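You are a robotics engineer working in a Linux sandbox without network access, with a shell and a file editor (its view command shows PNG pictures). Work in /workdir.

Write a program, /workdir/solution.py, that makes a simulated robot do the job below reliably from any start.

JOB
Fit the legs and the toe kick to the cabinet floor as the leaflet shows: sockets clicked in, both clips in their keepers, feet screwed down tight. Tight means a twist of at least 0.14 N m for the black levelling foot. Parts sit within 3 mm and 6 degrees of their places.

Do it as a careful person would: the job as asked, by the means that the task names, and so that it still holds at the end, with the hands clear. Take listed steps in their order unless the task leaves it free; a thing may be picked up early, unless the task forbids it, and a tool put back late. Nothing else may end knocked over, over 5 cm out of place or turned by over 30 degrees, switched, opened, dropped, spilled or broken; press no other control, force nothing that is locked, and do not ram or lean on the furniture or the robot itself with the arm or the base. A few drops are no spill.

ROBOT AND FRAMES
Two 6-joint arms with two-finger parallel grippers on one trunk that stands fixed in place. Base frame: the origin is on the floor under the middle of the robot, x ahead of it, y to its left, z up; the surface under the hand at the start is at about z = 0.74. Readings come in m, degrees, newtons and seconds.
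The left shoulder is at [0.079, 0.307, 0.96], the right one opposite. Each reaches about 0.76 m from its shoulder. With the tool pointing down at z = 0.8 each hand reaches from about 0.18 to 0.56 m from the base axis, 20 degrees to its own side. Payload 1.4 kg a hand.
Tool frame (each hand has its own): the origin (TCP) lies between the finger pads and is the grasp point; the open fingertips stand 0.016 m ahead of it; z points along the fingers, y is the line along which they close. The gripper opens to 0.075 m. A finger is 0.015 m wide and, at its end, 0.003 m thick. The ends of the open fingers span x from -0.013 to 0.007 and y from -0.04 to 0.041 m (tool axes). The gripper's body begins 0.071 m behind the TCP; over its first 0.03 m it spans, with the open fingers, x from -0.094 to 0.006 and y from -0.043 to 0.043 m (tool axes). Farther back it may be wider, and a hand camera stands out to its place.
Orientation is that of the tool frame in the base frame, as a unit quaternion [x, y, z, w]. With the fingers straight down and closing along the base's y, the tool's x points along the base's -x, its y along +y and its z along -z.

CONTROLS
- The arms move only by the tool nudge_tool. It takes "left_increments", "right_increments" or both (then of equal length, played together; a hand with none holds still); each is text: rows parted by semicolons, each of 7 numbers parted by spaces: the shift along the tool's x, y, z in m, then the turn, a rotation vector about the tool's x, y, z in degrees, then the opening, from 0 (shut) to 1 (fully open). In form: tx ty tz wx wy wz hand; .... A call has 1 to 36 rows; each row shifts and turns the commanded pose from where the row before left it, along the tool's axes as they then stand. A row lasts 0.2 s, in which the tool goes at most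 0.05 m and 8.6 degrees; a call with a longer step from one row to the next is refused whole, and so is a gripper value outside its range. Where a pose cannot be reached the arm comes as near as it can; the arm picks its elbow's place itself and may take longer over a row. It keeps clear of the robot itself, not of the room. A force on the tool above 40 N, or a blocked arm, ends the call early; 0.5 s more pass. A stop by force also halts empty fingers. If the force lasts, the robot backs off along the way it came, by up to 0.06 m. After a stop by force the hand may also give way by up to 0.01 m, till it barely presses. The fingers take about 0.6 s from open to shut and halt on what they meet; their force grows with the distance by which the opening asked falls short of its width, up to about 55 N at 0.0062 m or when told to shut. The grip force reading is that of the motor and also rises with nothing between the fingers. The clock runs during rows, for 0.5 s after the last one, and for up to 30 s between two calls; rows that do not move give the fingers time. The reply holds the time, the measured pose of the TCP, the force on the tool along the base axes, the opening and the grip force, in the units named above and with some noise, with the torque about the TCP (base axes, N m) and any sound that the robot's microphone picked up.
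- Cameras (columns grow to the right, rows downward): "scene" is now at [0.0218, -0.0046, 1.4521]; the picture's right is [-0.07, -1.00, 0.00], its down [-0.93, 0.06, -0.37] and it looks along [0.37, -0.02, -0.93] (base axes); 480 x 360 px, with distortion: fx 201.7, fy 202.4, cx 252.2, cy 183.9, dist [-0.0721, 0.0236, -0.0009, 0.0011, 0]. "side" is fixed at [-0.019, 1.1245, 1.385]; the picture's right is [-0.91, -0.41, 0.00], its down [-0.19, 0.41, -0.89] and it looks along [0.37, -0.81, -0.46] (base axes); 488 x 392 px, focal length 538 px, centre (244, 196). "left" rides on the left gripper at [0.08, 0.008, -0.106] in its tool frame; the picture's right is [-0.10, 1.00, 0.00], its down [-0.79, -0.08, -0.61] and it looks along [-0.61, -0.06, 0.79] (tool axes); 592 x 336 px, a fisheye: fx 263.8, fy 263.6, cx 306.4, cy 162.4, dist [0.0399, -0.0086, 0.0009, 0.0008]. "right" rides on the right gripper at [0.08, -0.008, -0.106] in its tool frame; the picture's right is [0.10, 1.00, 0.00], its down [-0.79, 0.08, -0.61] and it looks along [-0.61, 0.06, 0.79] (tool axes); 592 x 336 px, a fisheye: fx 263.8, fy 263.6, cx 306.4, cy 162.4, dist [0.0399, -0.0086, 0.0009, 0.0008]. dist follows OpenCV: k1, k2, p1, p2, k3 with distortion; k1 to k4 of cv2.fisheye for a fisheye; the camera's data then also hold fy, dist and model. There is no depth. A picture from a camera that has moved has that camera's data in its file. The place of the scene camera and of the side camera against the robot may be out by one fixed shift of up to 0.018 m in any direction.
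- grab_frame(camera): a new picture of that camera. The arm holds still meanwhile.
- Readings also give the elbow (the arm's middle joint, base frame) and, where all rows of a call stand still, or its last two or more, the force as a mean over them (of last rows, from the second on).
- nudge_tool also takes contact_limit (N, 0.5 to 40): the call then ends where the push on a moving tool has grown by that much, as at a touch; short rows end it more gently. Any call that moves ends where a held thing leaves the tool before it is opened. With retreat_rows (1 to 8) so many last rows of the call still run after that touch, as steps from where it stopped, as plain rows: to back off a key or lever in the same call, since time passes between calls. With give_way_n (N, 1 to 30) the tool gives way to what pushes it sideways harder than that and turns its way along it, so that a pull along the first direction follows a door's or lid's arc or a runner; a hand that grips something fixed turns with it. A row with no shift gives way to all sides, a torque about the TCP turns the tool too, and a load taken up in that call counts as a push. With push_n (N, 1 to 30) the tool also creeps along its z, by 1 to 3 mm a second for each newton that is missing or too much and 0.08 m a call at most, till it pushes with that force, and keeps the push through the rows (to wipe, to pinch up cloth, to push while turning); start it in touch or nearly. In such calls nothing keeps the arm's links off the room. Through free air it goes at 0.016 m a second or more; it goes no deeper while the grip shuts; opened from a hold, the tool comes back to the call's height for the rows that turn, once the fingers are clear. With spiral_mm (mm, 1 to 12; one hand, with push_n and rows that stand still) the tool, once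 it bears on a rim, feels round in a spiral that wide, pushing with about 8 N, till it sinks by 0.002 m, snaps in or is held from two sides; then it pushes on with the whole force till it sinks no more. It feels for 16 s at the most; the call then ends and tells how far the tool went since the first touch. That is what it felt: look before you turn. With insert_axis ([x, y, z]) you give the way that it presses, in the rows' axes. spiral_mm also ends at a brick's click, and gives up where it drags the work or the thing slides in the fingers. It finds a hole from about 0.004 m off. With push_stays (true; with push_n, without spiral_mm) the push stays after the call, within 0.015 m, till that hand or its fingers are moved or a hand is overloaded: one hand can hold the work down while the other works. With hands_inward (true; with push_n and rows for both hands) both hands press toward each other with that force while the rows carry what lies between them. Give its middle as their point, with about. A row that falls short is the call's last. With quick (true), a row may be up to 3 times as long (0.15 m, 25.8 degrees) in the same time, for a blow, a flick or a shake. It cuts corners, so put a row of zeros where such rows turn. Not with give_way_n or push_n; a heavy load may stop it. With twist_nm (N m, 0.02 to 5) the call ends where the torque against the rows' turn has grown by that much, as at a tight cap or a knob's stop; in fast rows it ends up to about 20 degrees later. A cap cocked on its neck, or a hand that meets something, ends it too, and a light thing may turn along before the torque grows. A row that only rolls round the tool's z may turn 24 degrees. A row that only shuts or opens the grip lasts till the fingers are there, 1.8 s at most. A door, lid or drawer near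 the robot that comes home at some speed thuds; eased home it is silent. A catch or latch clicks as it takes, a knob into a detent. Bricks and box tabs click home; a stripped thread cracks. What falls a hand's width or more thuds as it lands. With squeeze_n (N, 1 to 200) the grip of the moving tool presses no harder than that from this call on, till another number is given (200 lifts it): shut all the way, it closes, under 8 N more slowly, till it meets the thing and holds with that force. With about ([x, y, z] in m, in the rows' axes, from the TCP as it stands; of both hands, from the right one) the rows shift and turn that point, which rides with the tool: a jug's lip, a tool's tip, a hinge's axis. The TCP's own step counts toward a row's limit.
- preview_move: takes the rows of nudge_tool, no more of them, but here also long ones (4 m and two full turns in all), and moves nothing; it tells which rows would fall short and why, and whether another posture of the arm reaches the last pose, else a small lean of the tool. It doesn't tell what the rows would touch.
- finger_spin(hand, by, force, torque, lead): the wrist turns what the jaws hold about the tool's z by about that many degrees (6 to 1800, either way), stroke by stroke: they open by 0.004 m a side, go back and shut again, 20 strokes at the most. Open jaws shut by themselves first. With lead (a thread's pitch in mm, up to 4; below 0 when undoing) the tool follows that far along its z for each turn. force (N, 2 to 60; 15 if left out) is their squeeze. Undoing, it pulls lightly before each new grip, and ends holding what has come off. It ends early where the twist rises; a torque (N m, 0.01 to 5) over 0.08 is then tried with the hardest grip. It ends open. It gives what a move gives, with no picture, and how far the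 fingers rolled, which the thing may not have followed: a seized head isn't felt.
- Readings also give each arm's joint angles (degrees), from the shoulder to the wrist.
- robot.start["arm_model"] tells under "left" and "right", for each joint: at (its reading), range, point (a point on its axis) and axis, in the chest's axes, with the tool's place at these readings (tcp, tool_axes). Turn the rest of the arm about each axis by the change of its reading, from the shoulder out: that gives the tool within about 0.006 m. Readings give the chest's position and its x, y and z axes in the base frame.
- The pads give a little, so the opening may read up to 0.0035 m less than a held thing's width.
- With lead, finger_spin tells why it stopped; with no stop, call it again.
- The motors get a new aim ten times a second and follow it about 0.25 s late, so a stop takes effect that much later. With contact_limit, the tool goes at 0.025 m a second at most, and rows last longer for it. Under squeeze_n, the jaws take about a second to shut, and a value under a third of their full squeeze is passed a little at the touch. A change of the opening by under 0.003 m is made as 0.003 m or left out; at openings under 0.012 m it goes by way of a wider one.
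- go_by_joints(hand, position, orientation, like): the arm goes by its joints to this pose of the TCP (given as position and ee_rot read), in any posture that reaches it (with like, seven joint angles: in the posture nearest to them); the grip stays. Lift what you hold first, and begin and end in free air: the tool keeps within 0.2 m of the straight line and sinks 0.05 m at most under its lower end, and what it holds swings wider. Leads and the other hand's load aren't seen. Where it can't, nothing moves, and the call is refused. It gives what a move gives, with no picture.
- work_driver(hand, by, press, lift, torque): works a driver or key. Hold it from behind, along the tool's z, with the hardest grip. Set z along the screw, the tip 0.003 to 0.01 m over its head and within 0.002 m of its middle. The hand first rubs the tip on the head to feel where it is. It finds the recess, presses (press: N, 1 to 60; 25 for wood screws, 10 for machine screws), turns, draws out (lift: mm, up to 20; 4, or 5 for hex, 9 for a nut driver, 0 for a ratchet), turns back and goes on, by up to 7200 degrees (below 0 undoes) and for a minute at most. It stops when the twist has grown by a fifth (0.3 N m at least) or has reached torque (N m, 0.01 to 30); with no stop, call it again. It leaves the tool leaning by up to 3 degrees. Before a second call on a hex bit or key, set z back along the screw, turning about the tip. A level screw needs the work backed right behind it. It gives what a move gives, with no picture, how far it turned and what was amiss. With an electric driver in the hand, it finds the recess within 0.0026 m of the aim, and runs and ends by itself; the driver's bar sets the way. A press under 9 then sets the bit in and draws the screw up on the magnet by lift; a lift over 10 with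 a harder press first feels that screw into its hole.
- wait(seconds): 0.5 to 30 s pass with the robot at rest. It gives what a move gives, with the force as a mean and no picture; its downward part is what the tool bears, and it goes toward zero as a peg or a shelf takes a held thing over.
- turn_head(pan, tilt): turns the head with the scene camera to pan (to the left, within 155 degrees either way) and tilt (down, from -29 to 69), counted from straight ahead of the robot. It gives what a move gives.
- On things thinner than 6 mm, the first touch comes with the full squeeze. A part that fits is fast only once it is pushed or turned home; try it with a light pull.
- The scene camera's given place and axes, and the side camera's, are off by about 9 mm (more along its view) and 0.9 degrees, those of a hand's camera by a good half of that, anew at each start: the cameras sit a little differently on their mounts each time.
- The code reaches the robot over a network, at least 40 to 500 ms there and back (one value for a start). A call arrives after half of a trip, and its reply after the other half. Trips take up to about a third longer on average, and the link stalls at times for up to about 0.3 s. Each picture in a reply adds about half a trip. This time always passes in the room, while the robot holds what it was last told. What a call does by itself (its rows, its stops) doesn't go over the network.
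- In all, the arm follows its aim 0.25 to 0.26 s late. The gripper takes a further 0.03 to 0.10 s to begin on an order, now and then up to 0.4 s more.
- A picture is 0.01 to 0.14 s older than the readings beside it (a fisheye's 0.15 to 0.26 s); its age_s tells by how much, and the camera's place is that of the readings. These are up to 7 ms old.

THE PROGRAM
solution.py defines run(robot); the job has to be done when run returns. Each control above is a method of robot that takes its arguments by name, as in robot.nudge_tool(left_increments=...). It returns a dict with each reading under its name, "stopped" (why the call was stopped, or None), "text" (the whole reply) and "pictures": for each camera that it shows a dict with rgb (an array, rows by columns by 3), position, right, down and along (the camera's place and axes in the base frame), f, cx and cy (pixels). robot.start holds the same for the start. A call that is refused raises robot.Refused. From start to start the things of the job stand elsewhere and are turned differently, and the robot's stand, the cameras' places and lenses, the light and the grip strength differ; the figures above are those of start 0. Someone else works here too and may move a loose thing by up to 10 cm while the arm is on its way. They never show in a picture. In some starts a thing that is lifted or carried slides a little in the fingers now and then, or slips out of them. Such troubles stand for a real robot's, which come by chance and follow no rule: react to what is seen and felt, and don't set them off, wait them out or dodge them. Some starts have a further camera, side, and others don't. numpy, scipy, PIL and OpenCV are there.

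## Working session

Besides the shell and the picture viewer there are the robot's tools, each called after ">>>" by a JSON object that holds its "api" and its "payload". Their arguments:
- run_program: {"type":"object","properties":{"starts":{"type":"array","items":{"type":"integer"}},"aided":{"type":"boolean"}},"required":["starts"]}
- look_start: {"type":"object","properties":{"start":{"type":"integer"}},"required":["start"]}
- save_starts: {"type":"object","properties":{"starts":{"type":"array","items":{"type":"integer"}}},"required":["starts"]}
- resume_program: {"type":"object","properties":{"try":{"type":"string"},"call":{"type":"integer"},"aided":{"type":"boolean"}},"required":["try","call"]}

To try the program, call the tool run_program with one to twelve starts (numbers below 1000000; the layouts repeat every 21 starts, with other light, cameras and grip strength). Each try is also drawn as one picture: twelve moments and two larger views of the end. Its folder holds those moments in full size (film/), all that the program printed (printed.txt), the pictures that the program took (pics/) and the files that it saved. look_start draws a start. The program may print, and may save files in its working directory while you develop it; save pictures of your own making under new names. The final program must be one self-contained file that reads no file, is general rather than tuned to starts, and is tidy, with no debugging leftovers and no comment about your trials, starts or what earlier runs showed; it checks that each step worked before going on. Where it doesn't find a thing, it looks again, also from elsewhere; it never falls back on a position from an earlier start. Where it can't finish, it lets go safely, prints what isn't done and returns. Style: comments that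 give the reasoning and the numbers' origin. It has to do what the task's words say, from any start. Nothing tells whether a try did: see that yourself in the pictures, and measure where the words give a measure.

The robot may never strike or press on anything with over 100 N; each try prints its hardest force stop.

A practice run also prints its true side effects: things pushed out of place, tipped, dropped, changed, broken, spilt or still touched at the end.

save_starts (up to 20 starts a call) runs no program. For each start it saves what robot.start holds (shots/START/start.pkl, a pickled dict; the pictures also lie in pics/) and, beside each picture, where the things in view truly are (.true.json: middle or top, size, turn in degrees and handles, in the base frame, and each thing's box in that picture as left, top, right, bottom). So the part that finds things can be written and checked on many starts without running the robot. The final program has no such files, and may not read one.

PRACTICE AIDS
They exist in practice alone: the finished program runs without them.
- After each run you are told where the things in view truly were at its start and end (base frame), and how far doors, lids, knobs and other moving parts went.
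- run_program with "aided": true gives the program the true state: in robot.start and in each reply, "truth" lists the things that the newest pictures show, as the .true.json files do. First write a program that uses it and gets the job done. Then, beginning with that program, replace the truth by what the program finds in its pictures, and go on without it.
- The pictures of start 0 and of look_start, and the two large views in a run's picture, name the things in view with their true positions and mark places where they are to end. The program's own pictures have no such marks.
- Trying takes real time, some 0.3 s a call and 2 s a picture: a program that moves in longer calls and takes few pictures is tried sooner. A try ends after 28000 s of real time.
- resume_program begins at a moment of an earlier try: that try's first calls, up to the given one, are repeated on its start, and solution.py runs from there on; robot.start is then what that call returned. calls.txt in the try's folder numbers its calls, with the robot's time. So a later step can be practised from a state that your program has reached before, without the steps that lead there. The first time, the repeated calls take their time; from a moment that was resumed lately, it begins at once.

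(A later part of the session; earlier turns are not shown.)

>>> {"api": "run_program", "payload": {"starts": [118,120,121,122,123,124,161,138], "aided": true}}

```text
start 118: the program ran to its end; ended at 2755 s after 1452 calls; force stops 0; side effects: none; picture: runs/054_start118/film.png
truly, at the start (base frame, m): cabinet floor panel middle [0.519, 0.038, 0.749], turned -92.0 degrees; grey cabinet leg middle [0.701, 0.109, 0.779], turned -44.0 degrees; grey cabinet leg middle [0.455, 0.277, 0.779], turned 101.0 degrees; grey cabinet leg middle [0.302, -0.113, 0.779], turned 120.0 degrees; grey cabinet leg middle [0.478, -0.425, 0.779], turned -69.0 degrees; blue toe kick clip middle [0.532, 0.324, 0.75], turned -22.0 degrees; blue toe kick clip middle [0.569, -0.458, 0.75], turned -22.0 degrees; brown toe kick board middle [0.308, 0.133, 0.782], turned -94.0 degrees; black leg socket middle [0.382, -0.353, 0.756], turned -138.0 degrees; black levelling foot middle [0.407, 0.514, 0.755], turned -73.0 degrees; black leg socket middle [0.502, -0.345, 0.756], turned -33.0 degrees; black levelling foot middle [0.514, 0.49, 0.755], turned 76.0 degrees; black leg socket middle [0.694, -0.119, 0.756], turned -67.0 degrees; black levelling foot middle [0.378, 0.281, 0.755], turned 176.0 degrees; black leg socket middle [0.763, -0.252, 0.756], turned -4.0 degrees; black levelling foot middle [0.679, 0.341, 0.755], turned -70.0 degrees
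truly, at the end (base frame, m): cabinet floor panel middle [0.519, 0.038, 0.749], turned -92.0 degrees; grey cabinet leg middle [0.47, -0.091, 0.803], turned -92.0 degrees; grey cabinet leg middle [0.602, 0.166, 0.803], turned 89.0 degrees; grey cabinet leg middle [0.477, 0.169, 0.803], turned 178.0 degrees; grey cabinet leg middle [0.595, -0.094, 0.803], turned -1.0 degrees; blue toe kick clip middle [0.466, 0.169, 0.79], turned -90.0 degrees; blue toe kick clip middle [0.459, -0.091, 0.79], turned -90.0 degrees; brown toe kick board middle [0.425, 0.038, 0.8], turned -91.0 degrees; black leg socket middle [0.595, -0.094, 0.764], turned -92.0 degrees; black levelling foot middle [0.595, -0.094, 0.843], turned 166.0 degrees; black leg socket middle [0.602, 0.166, 0.764], turned -92.0 degrees; black levelling foot middle [0.602, 0.166, 0.843], turned -30.0 degrees; black leg socket middle [0.477, 0.169, 0.764], turned 88.0 degrees; black levelling foot middle [0.477, 0.169, 0.843], turned 69.0 degrees; black leg socket middle [0.47, -0.091, 0.764], turned -92.0 degrees; black levelling foot middle [0.47, -0.091, 0.843], turned -118.0 degrees

start 120: the program ran to its end; ended at 2030 s after 974 calls; force stops 0; side effects: none; picture: runs/054_start120/film.png
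truly, at the start (base frame, m): cabinet floor panel middle [0.458, 0.022, 0.749], turned -94.0 degrees; grey cabinet leg middle [0.528, 0.326, 0.779], turned -11.0 degrees; grey cabinet leg middle [0.258, 0.303, 0.779], turned 81.0 degrees; grey cabinet leg middle [0.63, -0.233, 0.779], turned 66.0 degrees; grey cabinet leg middle [0.262, -0.215, 0.779], turned 78.0 degrees; blue toe kick clip middle [0.449, 0.527, 0.75], turned -50.0 degrees; blue toe kick clip middle [0.569, -0.35, 0.75], turned 166.0 degrees; brown toe kick board middle [0.269, 0.045, 0.782], turned -98.0 degrees; black leg socket middle [0.437, -0.349, 0.756], turned 36.0 degrees; black levelling foot middle [0.344, 0.514, 0.755], turned -122.0 degrees; black leg socket middle [0.276, -0.345, 0.756], turned -84.0 degrees; black levelling foot middle [0.419, 0.295, 0.755], turned 76.0 degrees; black leg socket middle [0.641, -0.024, 0.756], turned 77.0 degrees; black levelling foot middle [0.678, 0.304, 0.755], turned 118.0 degrees; black leg socket middle [0.658, -0.354, 0.756], turned -126.0 degrees; black levelling foot middle [0.642, 0.204, 0.755], turned 100.0 degrees
truly, at the end (base frame, m): cabinet floor panel middle [0.458, 0.022, 0.749], turned -94.0 degrees; grey cabinet leg middle [0.547, 0.146, 0.803], turned -4.0 degrees; grey cabinet leg middle [0.422, 0.155, 0.803], turned 87.0 degrees; grey cabinet leg middle [0.404, -0.104, 0.803], turned 86.0 degrees; grey cabinet leg middle [0.529, -0.113, 0.803], turned 87.0 degrees; blue toe kick clip middle [0.412, 0.156, 0.79], turned -93.0 degrees; blue toe kick clip middle [0.393, -0.104, 0.79], turned -96.0 degrees; brown toe kick board middle [0.364, 0.029, 0.8], turned -94.0 degrees; black leg socket middle [0.547, 0.146, 0.764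], turned -94.0 degrees; black levelling foot middle [0.529, -0.113, 0.843], turned -140.0 degrees; black leg socket middle [0.529, -0.113, 0.764], turned -95.0 degrees; black levelling foot middle [0.547, 0.146, 0.843], turned 26.0 degrees; black leg socket middle [0.404, -0.104, 0.764], turned -94.0 degrees; black levelling foot middle [0.404, -0.104, 0.843], turned 68.0 degrees; black leg socket middle [0.423, 0.155, 0.764], turned 86.0 degrees; black levelling foot middle [0.422, 0.155, 0.843], turned 96.0 degrees

start 121: the program ran to its end; ended at 2499 s after 1149 calls; force stops 0; side effects: none; picture: runs/054_start121/film.png
truly, at the start (base frame, m): cabinet floor panel middle [0.462, -0.073, 0.749], turned -85.0 degrees; grey cabinet leg middle [0.366, 0.399, 0.779], turned 158.0 degrees; grey cabinet leg middle [0.306, 0.393, 0.779], turned -170.0 degrees; grey cabinet leg middle [0.265, -0.397, 0.779], turned -120.0 degrees; grey cabinet leg middle [0.341, -0.466, 0.779], turned -137.0 degrees; blue toe kick clip middle [0.651, 0.279, 0.75], turned -124.0 degrees; blue toe kick clip middle [0.442, -0.477, 0.75], turned -47.0 degrees; brown toe kick board middle [0.275, 0.079, 0.782], turned -84.0 degrees; black leg socket middle [0.342, -0.395, 0.756], turned -178.0 degrees; black levelling foot middle [0.454, 0.456, 0.755], turned -144.0 degrees; black leg socket middle [0.263, -0.242, 0.756], turned -74.0 degrees; black levelling foot middle [0.357, 0.256, 0.755], turned 10.0 degrees; black leg socket middle [0.559, -0.526, 0.756], turned 69.0 degrees; black levelling foot middle [0.564, 0.228, 0.755], turned 79.0 degrees; black leg socket middle [0.739, -0.431, 0.756], turned 51.0 degrees; black levelling foot middle [0.655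, 0.373, 0.755], turned -60.0 degrees
truly, at the end (base frame, m): cabinet floor panel middle [0.462, -0.073, 0.749], turned -85.0 degrees; grey cabinet leg middle [0.532, 0.063, 0.803], turned 94.0 degrees; grey cabinet leg middle [0.407, 0.053, 0.803], turned -176.0 degrees; grey cabinet leg middle [0.428, -0.206, 0.803], turned -84.0 degrees; grey cabinet leg middle [0.552, -0.196, 0.803], turned -86.0 degrees; blue toe kick clip middle [0.396, 0.052, 0.79], turned -88.0 degrees; blue toe kick clip middle [0.417, -0.207, 0.79], turned -85.0 degrees; brown toe kick board middle [0.368, -0.08, 0.8], turned -85.0 degrees; black leg socket middle [0.552, -0.196, 0.764], turned -86.0 degrees; black levelling foot middle [0.532, 0.063, 0.843], turned 161.0 degrees; black leg socket middle [0.532, 0.063, 0.764], turned -86.0 degrees; black levelling foot middle [0.552, -0.196, 0.843], turned -1.0 degrees; black leg socket middle [0.428, -0.206, 0.764], turned 94.0 degrees; black levelling foot middle [0.428, -0.206, 0.843], turned -125.0 degrees; black leg socket middle [0.407, 0.053, 0.764], turned 94.0 degrees; black levelling foot middle [0.407, 0.053, 0.843], turned -100.0 degrees

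start 122: the program ran to its end; ended at 2096 s after 1011 calls; force stops 0; side effects: none; picture: runs/054_start122/film.png
truly, at the start (base frame, m): cabinet floor panel middle [0.41, 0.09, 0.749], turned -90.0 degrees; grey cabinet leg middle [0.236, 0.587, 0.779], turned 38.0 degrees; grey cabinet leg middle [0.572, 0.215, 0.779], turned -115.0 degrees; grey cabinet leg middle [0.414, -0.376, 0.779], turned 52.0 degrees; grey cabinet leg middle [0.502, -0.37, 0.779], turned 119.0 degrees; blue toe kick clip middle [0.501, 0.351, 0.75], turned 89.0 degrees; blue toe kick clip middle [0.672, -0.252, 0.75], turned -11.0 degrees; brown toe kick board middle [0.244, 0.056, 0.782], turned 93.0 degrees; black leg socket middle [0.325, -0.396, 0.756], turned 66.0 degrees; black levelling foot middle [0.321, 0.572, 0.755], turned 126.0 degrees; black leg socket middle [0.218, -0.211, 0.756], turned 46.0 degrees; black levelling foot middle [0.399, 0.352, 0.755], turned 126.0 degrees; black leg socket middle [0.573, -0.064, 0.756], turned -94.0 degrees; black levelling foot middle [0.681, 0.36, 0.755], turned -6.0 degrees; black leg socket middle [0.549, -0.26, 0.756], turned 57.0 degrees; black levelling foot middle [0.602, 0.408, 0.755], turned 64.0 degrees
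truly, at the end (base frame, m): cabinet floor panel middle [0.41, 0.09, 0.749], turned -90.0 degrees; grey cabinet leg middle [0.49, 0.22, 0.803], turned 0.0 degrees; grey cabinet leg middle [0.365, 0.22, 0.803], turned 179.0 degrees; grey cabinet leg middle [0.49, -0.04, 0.803], turned 89.0 degrees; grey cabinet leg middle [0.365, -0.04, 0.803], turned -180.0 degrees; blue toe kick clip middle [0.354, -0.04, 0.79], turned -92.0 degrees; blue toe kick clip middle [0.354, 0.22, 0.79], turned -91.0 degrees; brown toe kick board middle [0.316, 0.091, 0.8], turned -90.0 degrees; black leg socket middle [0.49, -0.04, 0.764], turned 89.0 degrees; black levelling foot middle [0.49, 0.22, 0.843], turned 95.0 degrees; black leg socket middle [0.49, 0.22, 0.764], turned 90.0 degrees; black levelling foot middle [0.365, -0.04, 0.843], turned 142.0 degrees; black leg socket middle [0.365, -0.04, 0.764], turned -90.0 degrees; black levelling foot middle [0.49, -0.04, 0.843], turned -67.0 degrees; black leg socket middle [0.365, 0.22, 0.764], turned -91.0 degrees; black levelling foot middle [0.365, 0.22, 0.843], turned 2.0 degrees
Setback: as the socket sits in the fingers, it cannot be fitted.

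start 123: the program ran to its end; ended at 1997 s after 959 calls; force stops 0; side effects: none; picture: runs/054_start123/film.png
truly, at the start (base frame, m): cabinet floor panel middle [0.41, 0.04, 0.749], turned -90.0 degrees; grey cabinet leg middle [0.196, 0.421, 0.779], turned -167.0 degrees; grey cabinet leg middle [0.674, 0.411, 0.779], turned -47.0 degrees; grey cabinet leg middle [0.365, -0.298, 0.779], turned 169.0 degrees; grey cabinet leg middle [0.24, -0.173, 0.779], turned -56.0 degrees; blue toe kick clip middle [0.456, 0.356, 0.75], turned 139.0 degrees; blue toe kick clip middle [0.709, -0.275, 0.75], turned -18.0 degrees; brown toe kick board middle [0.188, 0.118, 0.782], turned -88.0 degrees; black leg socket middle [0.211, -0.245, 0.756], turned -21.0 degrees; black levelling foot middle [0.562, 0.518, 0.755], turned -169.0 degrees; black leg socket middle [0.592, -0.073, 0.756], turned -82.0 degrees; black levelling foot middle [0.269, 0.299, 0.755], turned -104.0 degrees; black leg socket middle [0.259, -0.419, 0.756], turned -39.0 degrees; black levelling foot middle [0.225, 0.505, 0.755], turned 146.0 degrees; black leg socket middle [0.534, -0.448, 0.756], turned -52.0 degrees; black levelling foot middle [0.629, 0.288, 0.755], turned -67.0 degrees
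truly, at the end (base frame, m): cabinet floor panel middle [0.41, 0.04, 0.749], turned -90.0 degrees; grey cabinet leg middle [0.365, 0.17, 0.803], turned 179.0 degrees; grey cabinet leg middle [0.365, -0.09, 0.803], turned -92.0 degrees; grey cabinet leg middle [0.49, -0.09, 0.803], turned 180.0 degrees; grey cabinet leg middle [0.49, 0.17, 0.803], turned 1.0 degrees; blue toe kick clip middle [0.354, -0.09, 0.79], turned -90.0 degrees; blue toe kick clip middle [0.354, 0.17, 0.79], turned -89.0 degrees; brown toe kick board middle [0.316, 0.039, 0.8], turned -90.0 degrees; black leg socket middle [0.49, 0.17, 0.764], turned 90.0 degrees; black levelling foot middle [0.49, -0.09, 0.843], turned 131.0 degrees; black leg socket middle [0.365, -0.09, 0.764], turned -90.0 degrees; black levelling foot middle [0.365, 0.17, 0.843], turned -151.0 degrees; black leg socket middle [0.365, 0.17, 0.764], turned 89.0 degrees; black levelling foot middle [0.49, 0.17, 0.843], turned 69.0 degrees; black leg socket middle [0.49, -0.09, 0.764], turned -90.0 degrees; black levelling foot middle [0.365, -0.09, 0.843], turned -115.0 degrees
Setback: a foot is no longer where it was.

start 124: the program ran to its end; ended at 2050 s after 1011 calls; force stops 0; side effects: none; picture: runs/054_start124/film.png
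truly, at the start (base frame, m): cabinet floor panel middle [0.414, -0.046, 0.749], turned -90.0 degrees; grey cabinet leg middle [0.442, 0.24, 0.779], turned -31.0 degrees; grey cabinet leg middle [0.655, 0.257, 0.779], turned 145.0 degrees; grey cabinet leg middle [0.408, -0.43, 0.779], turned -70.0 degrees; grey cabinet leg middle [0.3, -0.491, 0.779], turned -155.0 degrees; blue toe kick clip middle [0.578, 0.042, 0.75], turned -10.0 degrees; blue toe kick clip middle [0.518, -0.528, 0.75], turned 68.0 degrees; brown toe kick board middle [0.23, 0.058, 0.782], turned -91.0 degrees; black leg socket middle [0.253, -0.406, 0.756], turned 101.0 degrees; black levelling foot middle [0.193, 0.315, 0.755], turned 105.0 degrees; black leg socket middle [0.209, -0.204, 0.756], turned -45.0 degrees; black levelling foot middle [0.516, 0.222, 0.755], turned -78.0 degrees; black leg socket middle [0.624, -0.374, 0.756], turned 52.0 degrees; black levelling foot middle [0.606, 0.389, 0.755], turned -119.0 degrees; black leg socket middle [0.497, -0.411, 0.756], turned 141.0 degrees; black levelling foot middle [0.386, 0.41, 0.755], turned -64.0 degrees
truly, at the end (base frame, m): cabinet floor panel middle [0.414, -0.046, 0.749], turned -90.0 degrees; grey cabinet leg middle [0.493, 0.084, 0.803], turned -90.0 degrees; grey cabinet leg middle [0.369, -0.177, 0.803], turned 90.0 degrees; grey cabinet leg middle [0.494, -0.176, 0.803], turned 0.0 degrees; grey cabinet leg middle [0.369, 0.084, 0.803], turned -90.0 degrees; blue toe kick clip middle [0.358, 0.083, 0.79], turned -90.0 degrees; blue toe kick clip middle [0.357, -0.177, 0.79], turned -90.0 degrees; brown toe kick board middle [0.319, -0.047, 0.8], turned -90.0 degrees; black leg socket middle [0.494, -0.176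, 0.764], turned 90.0 degrees; black levelling foot middle [0.369, 0.084, 0.843], turned 48.0 degrees; black leg socket middle [0.368, 0.083, 0.764], turned 90.0 degrees; black levelling foot middle [0.493, 0.084, 0.843], turned -139.0 degrees; black leg socket middle [0.493, 0.084, 0.764], turned 90.0 degrees; black levelling foot middle [0.369, -0.177, 0.843], turned 166.0 degrees; black leg socket middle [0.369, -0.177, 0.764], turned 90.0 degrees; black levelling foot middle [0.494, -0.176, 0.843], turned -36.0 degrees
Setback: the left arm was stopped on its way: out of reach.
Setback: the foot slipped out of the fingers.
Setback: the fingers do not get down to the foot.
Setback: the right arm was stopped on its way: out of reach.

start 161: the program ran to its end; ended at 1204 s after 660 calls; force stops 0; side effects: none; picture: runs/054_start161/film.png
truly, at the start (base frame, m): cabinet floor panel middle [0.525, 0.102, 0.749], turned 85.0 degrees; grey cabinet leg middle [0.599, 0.424, 0.779], turned -3.0 degrees; grey cabinet leg middle [0.626, 0.346, 0.779], turned -67.0 degrees; grey cabinet leg middle [0.312, -0.148, 0.779], turned 110.0 degrees; grey cabinet leg middle [0.49, -0.349, 0.779], turned 51.0 degrees; blue toe kick clip middle [0.804, 0.373, 0.75], turned 98.0 degrees; blue toe kick clip middle [0.697, -0.261, 0.75], turned 129.0 degrees; brown toe kick board middle [0.319, 0.113, 0.782], turned -84.0 degrees; black leg socket middle [0.406, -0.33, 0.756], turned -36.0 degrees; black levelling foot middle [0.387, 0.352, 0.755], turned 163.0 degrees; black leg socket middle [0.781, -0.167, 0.756], turned -1.0 degrees; black levelling foot middle [0.557, 0.572, 0.755], turned 68.0 degrees; black leg socket middle [0.556,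 -0.393, 0.756], turned 94.0 degrees; black levelling foot middle [0.532, 0.367, 0.755], turned -141.0 degrees; black leg socket middle [0.595, -0.258, 0.758], turned 94.0 degrees; black levelling foot middle [0.406, 0.578, 0.755], turned 65.0 degrees
truly, at the end (base frame, m): cabinet floor panel middle [0.456, 0.102, 0.749], turned 85.0 degrees; grey cabinet leg middle [0.388, 0.239, 0.803], turned -5.0 degrees; grey cabinet leg middle [0.364, -0.02, 0.803], turned -96.0 degrees; grey cabinet leg middle [0.513, 0.228, 0.803], turned 175.0 degrees; grey cabinet leg middle [0.489, -0.031, 0.803], turned 84.0 degrees; blue toe kick clip middle [0.838, 0.386, 0.75], turned 103.0 degrees; blue toe kick clip middle [0.523, 0.227, 0.79], turned 83.0 degrees; brown toe kick board middle [0.548, 0.093, 0.8], turned 85.0 degrees; black leg socket middle [0.512, 0.228, 0.764], turned 85.0 degrees; black levelling foot middle [0.387, 0.352, 0.755], turned 163.0 degrees; black leg socket middle [0.364, -0.02, 0.764], turned -95.0 degrees; black levelling foot middle [0.557, 0.572, 0.755], turned 68.0 degrees; black leg socket middle [0.388, 0.239, 0.764], turned -95.0 degrees; black levelling foot middle [0.532, 0.367, 0.755], turned -141.0 degrees; black leg socket middle [0.489, -0.031, 0.764], turned 85.0 degrees; black levelling foot middle [0.406, 0.578, 0.755], turned 65.0 degrees
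Setback: the fingers do not get to the socket.
Setback: no clip can be taken.
Setback: no clip can be taken.
Setback: no clip can be taken.
Setback: no clip can be taken.
Setback: no clip can be taken.
Setback: no clip can be taken.
ld,*a,**k))
                                                          ~^^^^^^^^^^^^
  File "solution.py", line 2893, in _
    if Dev.troubles>=MAX_TROUBLES: raise TooMany('too many troubles')
                                   ^^^^^^^^^^^^^^^^^^^^^^^^^^^^^^^^^^
<run_path>.TooMany: too many troubles

start 138: the program ran to its end; ended at 2064 s after 924 calls; force stops 0; side effects: none; picture: runs/054_start138/film.png
truly, at the start (base frame, m): cabinet floor panel middle [0.452, -0.064, 0.749], turned 89.0 degrees; grey cabinet leg middle [0.659, 0.19, 0.779], turned 58.0 degrees; grey cabinet leg middle [0.64, 0.266, 0.779], turned 106.0 degrees; grey cabinet leg middle [0.38, -0.443, 0.779], turned -179.0 degrees; grey cabinet leg middle [0.496, -0.445, 0.779], turned 159.0 degrees; blue toe kick clip middle [0.366, 0.201, 0.75], turned -98.0 degrees; blue toe kick clip middle [0.294, -0.498, 0.75], turned -109.0 degrees; brown toe kick board middle [0.256, -0.012, 0.782], turned -96.0 degrees; black leg socket middle [0.243, -0.257, 0.756], turned -161.0 degrees; black levelling foot middle [0.506, 0.213, 0.755], turned 32.0 degrees; black leg socket middle [0.416, -0.542, 0.756], turned -30.0 degrees; black levelling foot middle [0.237, 0.225, 0.755], turned 71.0 degrees; black leg socket middle [0.571, -0.546, 0.756], turned 0.0 degrees; black levelling foot middle [0.309, 0.438, 0.755], turned 121.0 degrees; black leg socket middle [0.635, -0.364, 0.756], turned 127.0 degrees; black levelling foot middle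 [0.508, 0.419, 0.755], turned 126.0 degrees
truly, at the end (base frame, m): cabinet floor panel middle [0.452, -0.064, 0.749], turned 89.0 degrees; grey cabinet leg middle [0.37, -0.192, 0.803], turned -1.0 degrees; grey cabinet leg middle [0.499, 0.066, 0.803], turned 89.0 degrees; grey cabinet leg middle [0.495, -0.194, 0.803], turned 179.0 degrees; grey cabinet leg middle [0.373, 0.067, 0.803], turned -92.0 degrees; blue toe kick clip middle [0.51, 0.066, 0.79], turned 89.0 degrees; blue toe kick clip middle [0.506, -0.194, 0.79], turned 90.0 degrees; brown toe kick board middle [0.545, -0.064, 0.8], turned 89.0 degrees; black leg socket middle [0.499, 0.066, 0.764], turned -91.0 degrees; black levelling foot middle [0.499, 0.066, 0.843], turned 1.0 degrees; black leg socket middle [0.495, -0.194, 0.764], turned 89.0 degrees; black levelling foot middle [0.495, -0.194, 0.843], turned 10.0 degrees; black leg socket middle [0.374, 0.068, 0.764], turned 89.0 degrees; black levelling foot middle [0.373, 0.067, 0.843], turned 60.0 degrees; black leg socket middle [0.37, -0.192, 0.764], turned 89.0 degrees; black levelling foot middle [0.37, -0.192, 0.843], turned 49.0 degrees
```

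```bash
cd /workdir && cat g.sh; cat runs/054_start161/printed.txt | head -20; wc runs/054_start161/log.txt; cat src/p9_job.py | sed -n 1,360p
```

```text
#!/bin/bash
# g.sh [run] [pattern]: marked lines of the newest (or given) run
r=${1:-$(ls runs | sort | tail -1)}
for d in runs/$r*; do echo "== $d"; grep -E "${2:->>|call [0-9]+ [nfw]|Trace|Error|Trouble|CHECK}" $d/log.txt | sed 's/  */ /g; s/\[ /[/g; s/ \]/]/g' | cut -c1-${W:-200} | tail -${N:-150}; done
Setback: the fingers do not get to the socket.
Setback: no clip can be taken.
Setback: no clip can be taken.
Setback: no clip can be taken.
Setback: no clip can be taken.
Setback: no clip can be taken.
Setback: no clip can be taken.
ld,*a,**k))
                                                          ~^^^^^^^^^^^^
  File "solution.py", line 2893, in _
    if Dev.troubles>=MAX_TROUBLES: raise TooMany('too many troubles')
                                   ^^^^^^^^^^^^^^^^^^^^^^^^^^^^^^^^^^
<run_path>.TooMany: too many troubles

  732 10750 55114 runs/054_start161/log.txt


# ---------------------------------------------------------------------------------- handling

class Handler(Planner):
    """Taking, carrying and putting down."""

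    def approach(self, plan):
        """Hover, look and plan anew, until a picture from right above bears the plan out.
        If something hides the part from there, a picture from the side has to do."""
        above, proofs = None, []
        for loyalty in (1, 2, 3, 5, 8, 8, 8, 8):
            move = plan()
            self.intent, thing = (move, loyalty), move.thing
            distance, angle = gap(move.arm.pose, move.hover)
            count = len(self.loose(thing.kind))
            if above is None or distance > 0.02 or angle > 20:
                move.arm.travel(move.hover, FULL_OPENING)
                above = self.picture(move.arm.name)
                self.see_panel(above)
                self.review(above, thing)
            elif thing.seen_in in (above.number, *proofs):
                self.intent = None
                return move
            else:
                above = None
                for view in self.views(thing.middle, 0.12, thing, count=1):
                    self.review(view, thing)
                    proofs.append(view.number)
            if len(self.loose(thing.kind)) < count and thing.kind in self.missing():
                self.last_loss = thing.middle
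                raise Trouble(f"a {thing.kind.name} is no longer where it was")
        raise Trouble(f"no good view of a {thing.kind.name}")

    def close_on(self, move):
        """Go down from the hover and shut the fingers. By how much the tool missed its pose."""
        arm, thing, obstacles = move.arm, move.thing, Obstacles(self.heights([move.thing]))
        # As wide as the things around allow; the robot judges its way by the present opening.
        openings = np.minimum(move.width + GAPE * np.array([2.5, 2, 1.5, 1]), FULL_OPENING)
        opening = max(openings, key=lambda w: min(3, arm.clearance(move.pick[None], w, obstacles)[0]))
        arm.send([], opening, rest=2)
        # The tool rests up to a centimetre off its aim, so it settles before the tips pass the top.
        arm.settle(move.raised(move.top + 0.006), within=0.002, degrees=2, tries=3)
        # Fingers that stop too wide have caught a socket's plate or a holder, and try higher up.
        for height in (0, 0.003):
            arm.settle(move.raised(height), within=0.0015, degrees=1.5, tries=4)
            missed = untwist(inverse(move.pick) @ arm.pose)
            if norm(missed[:3]) > 0.007:
                raise Trouble(f"the fingers do not get down to the {thing.kind.name}")
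            stopped = arm.send([], 0, rest=2, squeeze_n=200)["stopped"]
            excess = arm.width - move.width + 0.0015
            if abs(excess) < 0.005 and not stopped:
                return missed
            if excess < 0 or height:
                raise Trouble(f"the fingers closed to {arm.width:.3f} m on the {thing.kind.name}")
            arm.send([], opening, rest=3)

    def grasp(self, move, lift=HOVER):
        arm, thing, missed = move.arm, move.thing, self.close_on(move)
        arm.load_from = thing.pose
        # The pads centre the part and square it up, but leave it free to turn about their line.
        thing.holder, thing.X = arm, inverse(move.pick @ twist(missed * [1, 0, 1, 0, 1, 0])) @ thing.pose
        arm.load_width, arm.load_as_taken = move.width, thing.X
        thing.cov = spread_in(spread((1.5, 0.7, 1.5), (1.5, 2, 3)), shift(-PAD) @ thing.X)
        if thing.kind is BOARDS:
            # From within its own plane the camera cannot tell the board's height and slope.
            thing.cov = spread_in(spread((0.5, 0.7, 0.5), (0.7, 0.2, 2)), shift(-PAD) @ thing.X)
        arm.follow([shift(h * lift * UP) @ arm.pose for h in (0.2, 0.5, 1)], rest=0)

    def watch(self, thing, view):
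        """Measure panel and held part in one picture; the part may have slid in the fingers."""
        panel_seen = self.see_panel(view)
        slacks = [spread(0.2, 0.15), spread((0.2, 1, 0.2), (3, 0.2, 3))] if thing.kind is BOARDS else \
            [spread((0.5, 0.3, 0.5), (0.5, 1, 0.5)), spread((4, 1, 4), (3, 12, 3))]
        if not self.see(view, thing, *(spread_in(slack, shift(-PAD) @ thing.X) for slack in slacks)):
            raise Trouble(f"the {thing.kind.name} is not in the fingers as it should be")
        return panel_seen

    def holding_at(self, thing, target):
        """The tool's pose, near its present one, that brings its load to a target."""
        tools = target @ thing.kind.alike @ inverse(thing.X)
        return min(tools, key=lambda M: gap(M, thing.holder.pose)[1])

    def let_go(self, thing, holder):
        arm = thing.holder
        arm.send([], arm.load_width + GAPE, rest=3)
        thing.hand_to(holder)
        thing.cov = thing.cov + spread(1.5, 1.5)
        self.withdraw(arm)

    def withdraw(self, arm):
        """Straight up, or as far up as the arm reaches."""
        arm.send([arm.as_read(shift(h * UP) @ arm.pose) for h in (0.01, 0.025, HOVER)], rest=2)

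    def lower(self, thing, most):
        """Go down in small steps until the thing is felt to stand."""
        arm, borne = thing.holder, []
        for _ in range(int(most / 0.002)):
            arm.send([shift(-0.002 * UP) @ arm.aim], rest=2)
            borne.append(arm.force[2])
            # The first step only turns the joints' friction round.
            if borne[-1] > min(borne[1:], default=np.inf) + (6 if thing.kind is BOARDS else 4):
                return

    def set_down(self, move):
        arm, thing, target, height = move.arm, move.thing, move.target, 0.008
        points, floor = thing.kind.points, self.support(target[:3, 3])
        arm.travel(shift(0.025 * UP) @ move.place)
        view = self.picture(arm.name)
        try:
            self.watch(thing, view)
        except Trouble:
            # How it hangs is not known then, so the feeling for the table starts higher up.
            height = 0.025
        else:
            self.review(view)
            if self.heights()[cells(carry(target, points))].max() > floor + 0.004:
                raise Trouble(f"the place for the {thing.kind.name} is no longer free")
        # The hand makes up for the lean that the part has taken, if it can, but not for its heading.
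        righted = twist([0, 0, 0, *np.cross((move.place @ thing.X)[:3, 2], target[:3, 2])])
        for turn in (righted, LEVEL):
            hanging = carry(turn @ move.place @ thing.X, points)
            way = carry(target, points).mean(0) - hanging.mean(0)
            pose = shift([*way[:2], floor + height - hanging[:, 2].min()]) @ turn @ move.place
            if joint_room(arm.joints_at(pose)) > 0 and gap(pose, move.place)[1] < 15:
                break
        arm.settle(pose, thing.tip, 0.003, 2, tries=2)
        self.lower(thing, height + 0.014)
        if carry(thing.pose, points)[:, 2].min() > floor + height + 0.002:
            self.withdraw(arm)
            raise Trouble(f"something is under the {thing.kind.name}")
        self.let_go(thing, None)

    def reach_in(self, drag):
        """A stretched arm comes to rest some 3 mm off at random, so it may need several goes."""
        arm = drag.arm
        for _ in range(6):
            arm.settle(drag.entry, FINGERTIP, 0.0015, 2, tries=8)
            if norm(arm.off(drag.entry, FINGERTIP)[:3]) < 0.0025:
                arm.anchor(arm.pose)
                arm.work(FINGERTIP, [(pose, 0 * UP) for pose in between(drag.entry, drag.pick, 3)], rest=2)
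                if norm(arm.off(drag.pick, FINGERTIP)[:3]) < 0.004:
                    return
                arm.work(FINGERTIP, [(pose, 0 * UP) for pose in between(drag.pick, drag.entry, 3)])
        raise Trouble(f"the fingers do not get to the {drag.thing.kind.name}")

    def draw_nearer(self, drag):
        arm, thing = drag.arm, drag.thing
        if drag.width > 0.01:
            self.close_on(drag)
            arm.anchor(arm.pose)
        else:
            arm.send([], 4.5 * drag.width, rest=2)
            self.reach_in(drag)
            arm.send([], 0, rest=2, squeeze_n=200)
        # A hook bears down a little, or it would ride up over the part's wall.
        arm.work(FINGERTIP, [(pose, -1.5 * UP * (not drag.width)) for pose in drag.track], rest=2)
        # Should the part stay where it is, the next try will be another.
        arm.mishaps.append(drag.pick)
        arm.send([], drag.width + GAPE * (drag.width > 0), rest=3)
        self.withdraw(arm)
        # It may have tipped or stayed behind, so it is found anew.
        self.things.remove(thing)
        self.last_loss = thing.middle + drag.way
        for view in self.views(self.last_loss, 0.12, count=1):
            self.review(view)

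    def put_aside(self, thing):
        """A closer look may replace a thing by a new entry, so it is known by kind and place."""
        def plan():
            if not self.loose(thing.kind):
                raise Trouble(f"the {thing.kind.name} is not there")
            return self.plan_aside(min(self.loose(thing.kind), key=lambda t: norm(t.middle - thing.middle)))

        self.carry_out(self.approach(plan))

    def carry_out(self, move):
        if isinstance(move, Drag):
            return self.draw_nearer(move)
        self.grasp(move)
        if move.final:
            move.arm.travel(shift((move.thing.kind.stroke + 0.025) * UP) @ move.place)
        else:
            self.set_down(move)

    def bring(self, kind, seat):
        """Take a part and carry it over its seat, if need be putting it down on the way."""
        for _ in range(7):
            other = next((thing for thing in self.loose()
                          if thing.kind is not kind and self.lies_on(thing, kind, self.panel @ seat)), None)
            if other:
                self.put_aside(other)
                continue
            self.search(lambda: [kind] * (not self.loose(kind)))
            move = self.approach(lambda: self.plan(kind, self.panel @ seat))
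            self.carry_out(move)
            if move.final:
                return move.thing
        raise Trouble(f"the {kind.name} cannot be brought to its seat")

    def endangered(self, thing):
        """Whether a part is out of reach, or will be once others are fitted, and can be fetched now."""
        if thing.kind not in (LEGS, CLIPS, FEET) or self.access(thing, self.heights_when_fitted(thing)).costs.min() \
                < min(self.access(thing).costs.min() + 3, 99):
            return False
        try:
            return bool(self.plan_aside(thing))
        except Trouble:
            return False

    def gather(self):
        for _ in range(6):
            thing = next(filter(self.endangered, self.loose()), None)
            if thing is None:
                return
            self.put_aside(thing)

    # -- moving the panel

    def draw_panel(self, way):
        """Clear the way, then pull with a hand on each near socket, so that it does not turn."""
        self.panel_track = shift(np.outer((0, 1), way)) @ self.panel
        room = np.zeros(MAP_SHAPE, np.float32)
        for pose in self.panel_track:
            stamp(room, PANEL_ROOM, pose)
        for _ in self.things[:]:
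            thing = next((t for t in self.loose() if room[cells(carry(t.pose, t.kind.points))].any()), None)
            if thing:
                self.put_aside(thing)
        self.panel_track = ()
        sockets = sorted((t for t in self.things if t.kind is SOCKETS and t.done), key=lambda t: t.middle[0])
        for arm in self.arms.values():
            arm.park()
        for arm in self.arms.values():
            socket = max(sockets[:2], key=lambda t: arm.side * t.middle[1])
            access = Access([arm], SOCKETS, socket.pose, Obstacles(self.heights([socket])))
            move = self.cheapest([Move([arm], socket, access, access, access.costs + SOCKETS.costs)], [],
                                 "no hand can pull the panel")
            arm.follow(arm.route(move.hover, FULL_OPENING), FULL_OPENING, rest=2)
            self.see_panel(self.picture(arm.name))
            self.close_on(move)
            arm.anchor(arm.pose)
        holds = {arm: arm.pose for arm in self.arms.values()}
        # It slides at about 10 N; the hands take turns, 6 mm at a time.
        for share in np.linspace(0, 1, 2 + int(norm(way) / 0.006)):
            for arm, hold in holds.items():
                arm.work(PAD, [(shift(share * way) @ hold, 5 * unit(way))], rest=0)
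        moved = np.mean([carry(arm.pose, PAD) - carry(hold, PAD) for arm, hold in holds.items()], 0)
        for arm, hold in holds.items():
            arm.work(PAD, [(shift(moved) @ hold, 0 * UP)])
        for arm in holds:
            arm.send([], FULL_OPENING, rest=3)
            self.withdraw(arm)
        self.panel_moved(moved)

    def push_panel(self, way):
        """Push it away with the flat of the shut fingers, on the middle of its near edge."""
        across = self.panel[:3, 1] * np.sign(self.panel[0, 1])
        edge = self.panel[:3, 3] - 0.124 * unit(way) / (unit(way) @ across) - 0.012 * UP
        poses = hand_pose(edge, np.degrees(np.arctan2(across[1], across[0])) + [90, -90], 0) @ shift(-2 * PAD)
        arm, pose = max(itertools.product(self.arms.values(), poses), key=lambda choice: joint_room(
            choice[0].joints_at(shift(np.outer((0, 1), way)) @ choice[1])).min())
        back = shift(-0.015 * unit(way))
        arm.travel(shift(HOVER * UP) @ back @ pose, FULL_OPENING)
        self.see_panel(self.picture(arm.name))
        arm.send([], 0, rest=2, squeeze_n=200)
        arm.settle(back @ pose, within=0.002, degrees=2, tries=3)
        arm.anchor(back @ pose)
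        arm.work(PAD, [(pose, force * unit(way)) for force in (0, 3, 6, 9)]
                 + [(shift(s * way) @ pose, 12 * unit(way)) for s in np.linspace(0, 1, 2 + int(norm(way) / 0.004))])
        moved = carry(arm.pose, 2 * PAD) - carry(pose, 2 * PAD)
        arm.work(PAD, [(shift(moved) @ M @ pose, 0 * UP) for M in (LEVEL, back)])
        self.withdraw(arm)
        self.panel_moved(moved)

    def panel_moved(self, moved):
        self.calibration.panel = shift(moved * [1, 1, 0]) @ self.calibration.panel
        self.calibration.loosen_panel(6, 2)
        self.inspect_panel()


# ----------------------------------------------------------------------------------- fitting

# Of the foot's thread, from its fall per turn.
PITCH = 0.0025
# N m as read. The joints' friction may make up half of it, which leaves well over 0.14.
TIGHT = 0.45
# The opening in which the fingers pass round the foot's disc.
ROUND_THE_FOOT = 0.064


class Sweep:
    """The longest clockwise turn about a seat's axis that an arm can make with a grasp."""

    STEP = 7.5

    def __init__(self, arm, seat, grasp, obstacles):
        self.arm, self.seat, self.grasp = arm, seat, grasp
        self.tip = inverse(grasp)[:3, 3]
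        headings = -np.arange(0, 720, self.STEP)
        tools = self.pose(headings, 0)
        free = np.minimum(*(joint_room(arm.joints_at(self.pose(headings, h))) for h in (0, 0.04))) > 4
        free[free] = arm.clearance(tools[free], ROUND_THE_FOOT, obstacles) >= 2
        runs = [list(run) for ok, run in itertools.groupby(range(len(free)), free.__getitem__) if ok]
        self.headings = headings[max(runs, key=len, default=[0])]
        # Strokes for the thread's 3.6 turns, and a leaning tool is less exact.
        self.cost = 1300 / (np.ptp(self.headings) + 1) + ((180 - tilt(grasp)) / 25) ** 2 + 2 * arm.parked

    def pose(self, heading, height):
        return shift(height * UP) @ self.arm.scene.panel @ self.seat @ rot(2, heading) @ self.grasp

    def way(self, start, end):
        return np.linspace(start, end, 2 + int(abs(end - start) / self.STEP))

    def reached(self):
        """The heading at which the tool is now."""
        middle = self.headings.mean()
        return middle + np.degrees(untwist(self.arm.pose @ inverse(self.pose(middle, 0)))[5])


class Fitter(Handler):
    """The leaflet's steps. A seat is a pose in the panel's frame."""

    def line_up(self, thing, target, height, within, degrees=1.0):
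        """Bring a held part to a height over a target in the panel's frame."""
        arm = thing.holder
        if not self.watch(thing, self.picture(arm.name)):
            raise Trouble("the panel is not where it was")
        goal = self.holding_at(thing, self.panel @ target)
        slid = norm(carry(thing.X, thing.kind.shape.middle) - carry(arm.load_as_taken, thing.kind.shape.middle))
        if joint_room(arm.joints_at(goal)) < -1.5 or slid > 0.012 or tilt(inverse(arm.load_as_taken) @ thing.X) > 15:
            raise Trouble(f"as the {thing.kind.name} sits in the fingers, it cannot be fitted")
        arm.settle(shift(height * UP) @ goal, thing.tip, within, degrees, tries=5)
        arm.anchor(shift(height * UP) @ goal)
        return goal

    def enter(self, thing, seat, stirs, depth=0.009):
        """Get a part's tip into the mouth of its seat, and to some depth."""
        arm, stroke = thing.holder, thing.kind.stroke
        self.line_up(thing, seat, stroke + 0.007, 0.002)
        # A camera measures worst along its view, so later tries go a little short and long.
        sight = unit(carry(inverse(self.panel @ seat) @ arm.pose, CAMERA_PLACE) * [1, 1, 0])
        for offset, stir in zip(mm(0, 0, 1.5, -1.5, -1.5, 1.5, -2.5, 2.5), itertools.cycle(stirs)):
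            goal = self.line_up(thing, seat @ shift(offset * sight), stroke + 0.0025, 0.0008)

            def at(depth):
                return shift((stroke - depth) * UP) @ goal

            # The tip rests on the rim and is pushed sideways all round, under a load that eases
            # and grows again: at some moment it slides, and drops in. Stir is that push in N.
            k = np.arange(28 * (stir > 0))
            down, side = np.interp(k, (0, 17, 27), (7, 2, 7)), np.interp(k, (0, 6, 21, 27), (0.4, 1, 0.9, 0.3)) * stir
            circling = [(at(0), (s * np.cos(a), s * np.sin(a), -f)) for a, s, f in zip(np.radians(60) * k, side, down)]
            arm.work(thing.tip, [(at(0), 0 * UP), (at(0.0015), 0 * UP)] + circling
                     + [(at(depth * share), -3 * UP) for share in (1 / 3, 2 / 3, 1)])
            if arm.height_over(at(depth), thing.tip) < min(0.0045, depth / 2):
                return goal
            arm.work(thing.tip, [(at(-h), 0 * UP) for h in (0, 0.003, 0.006)])
        raise Trouble(f"the {thing.kind.name} does not find its seat")
```

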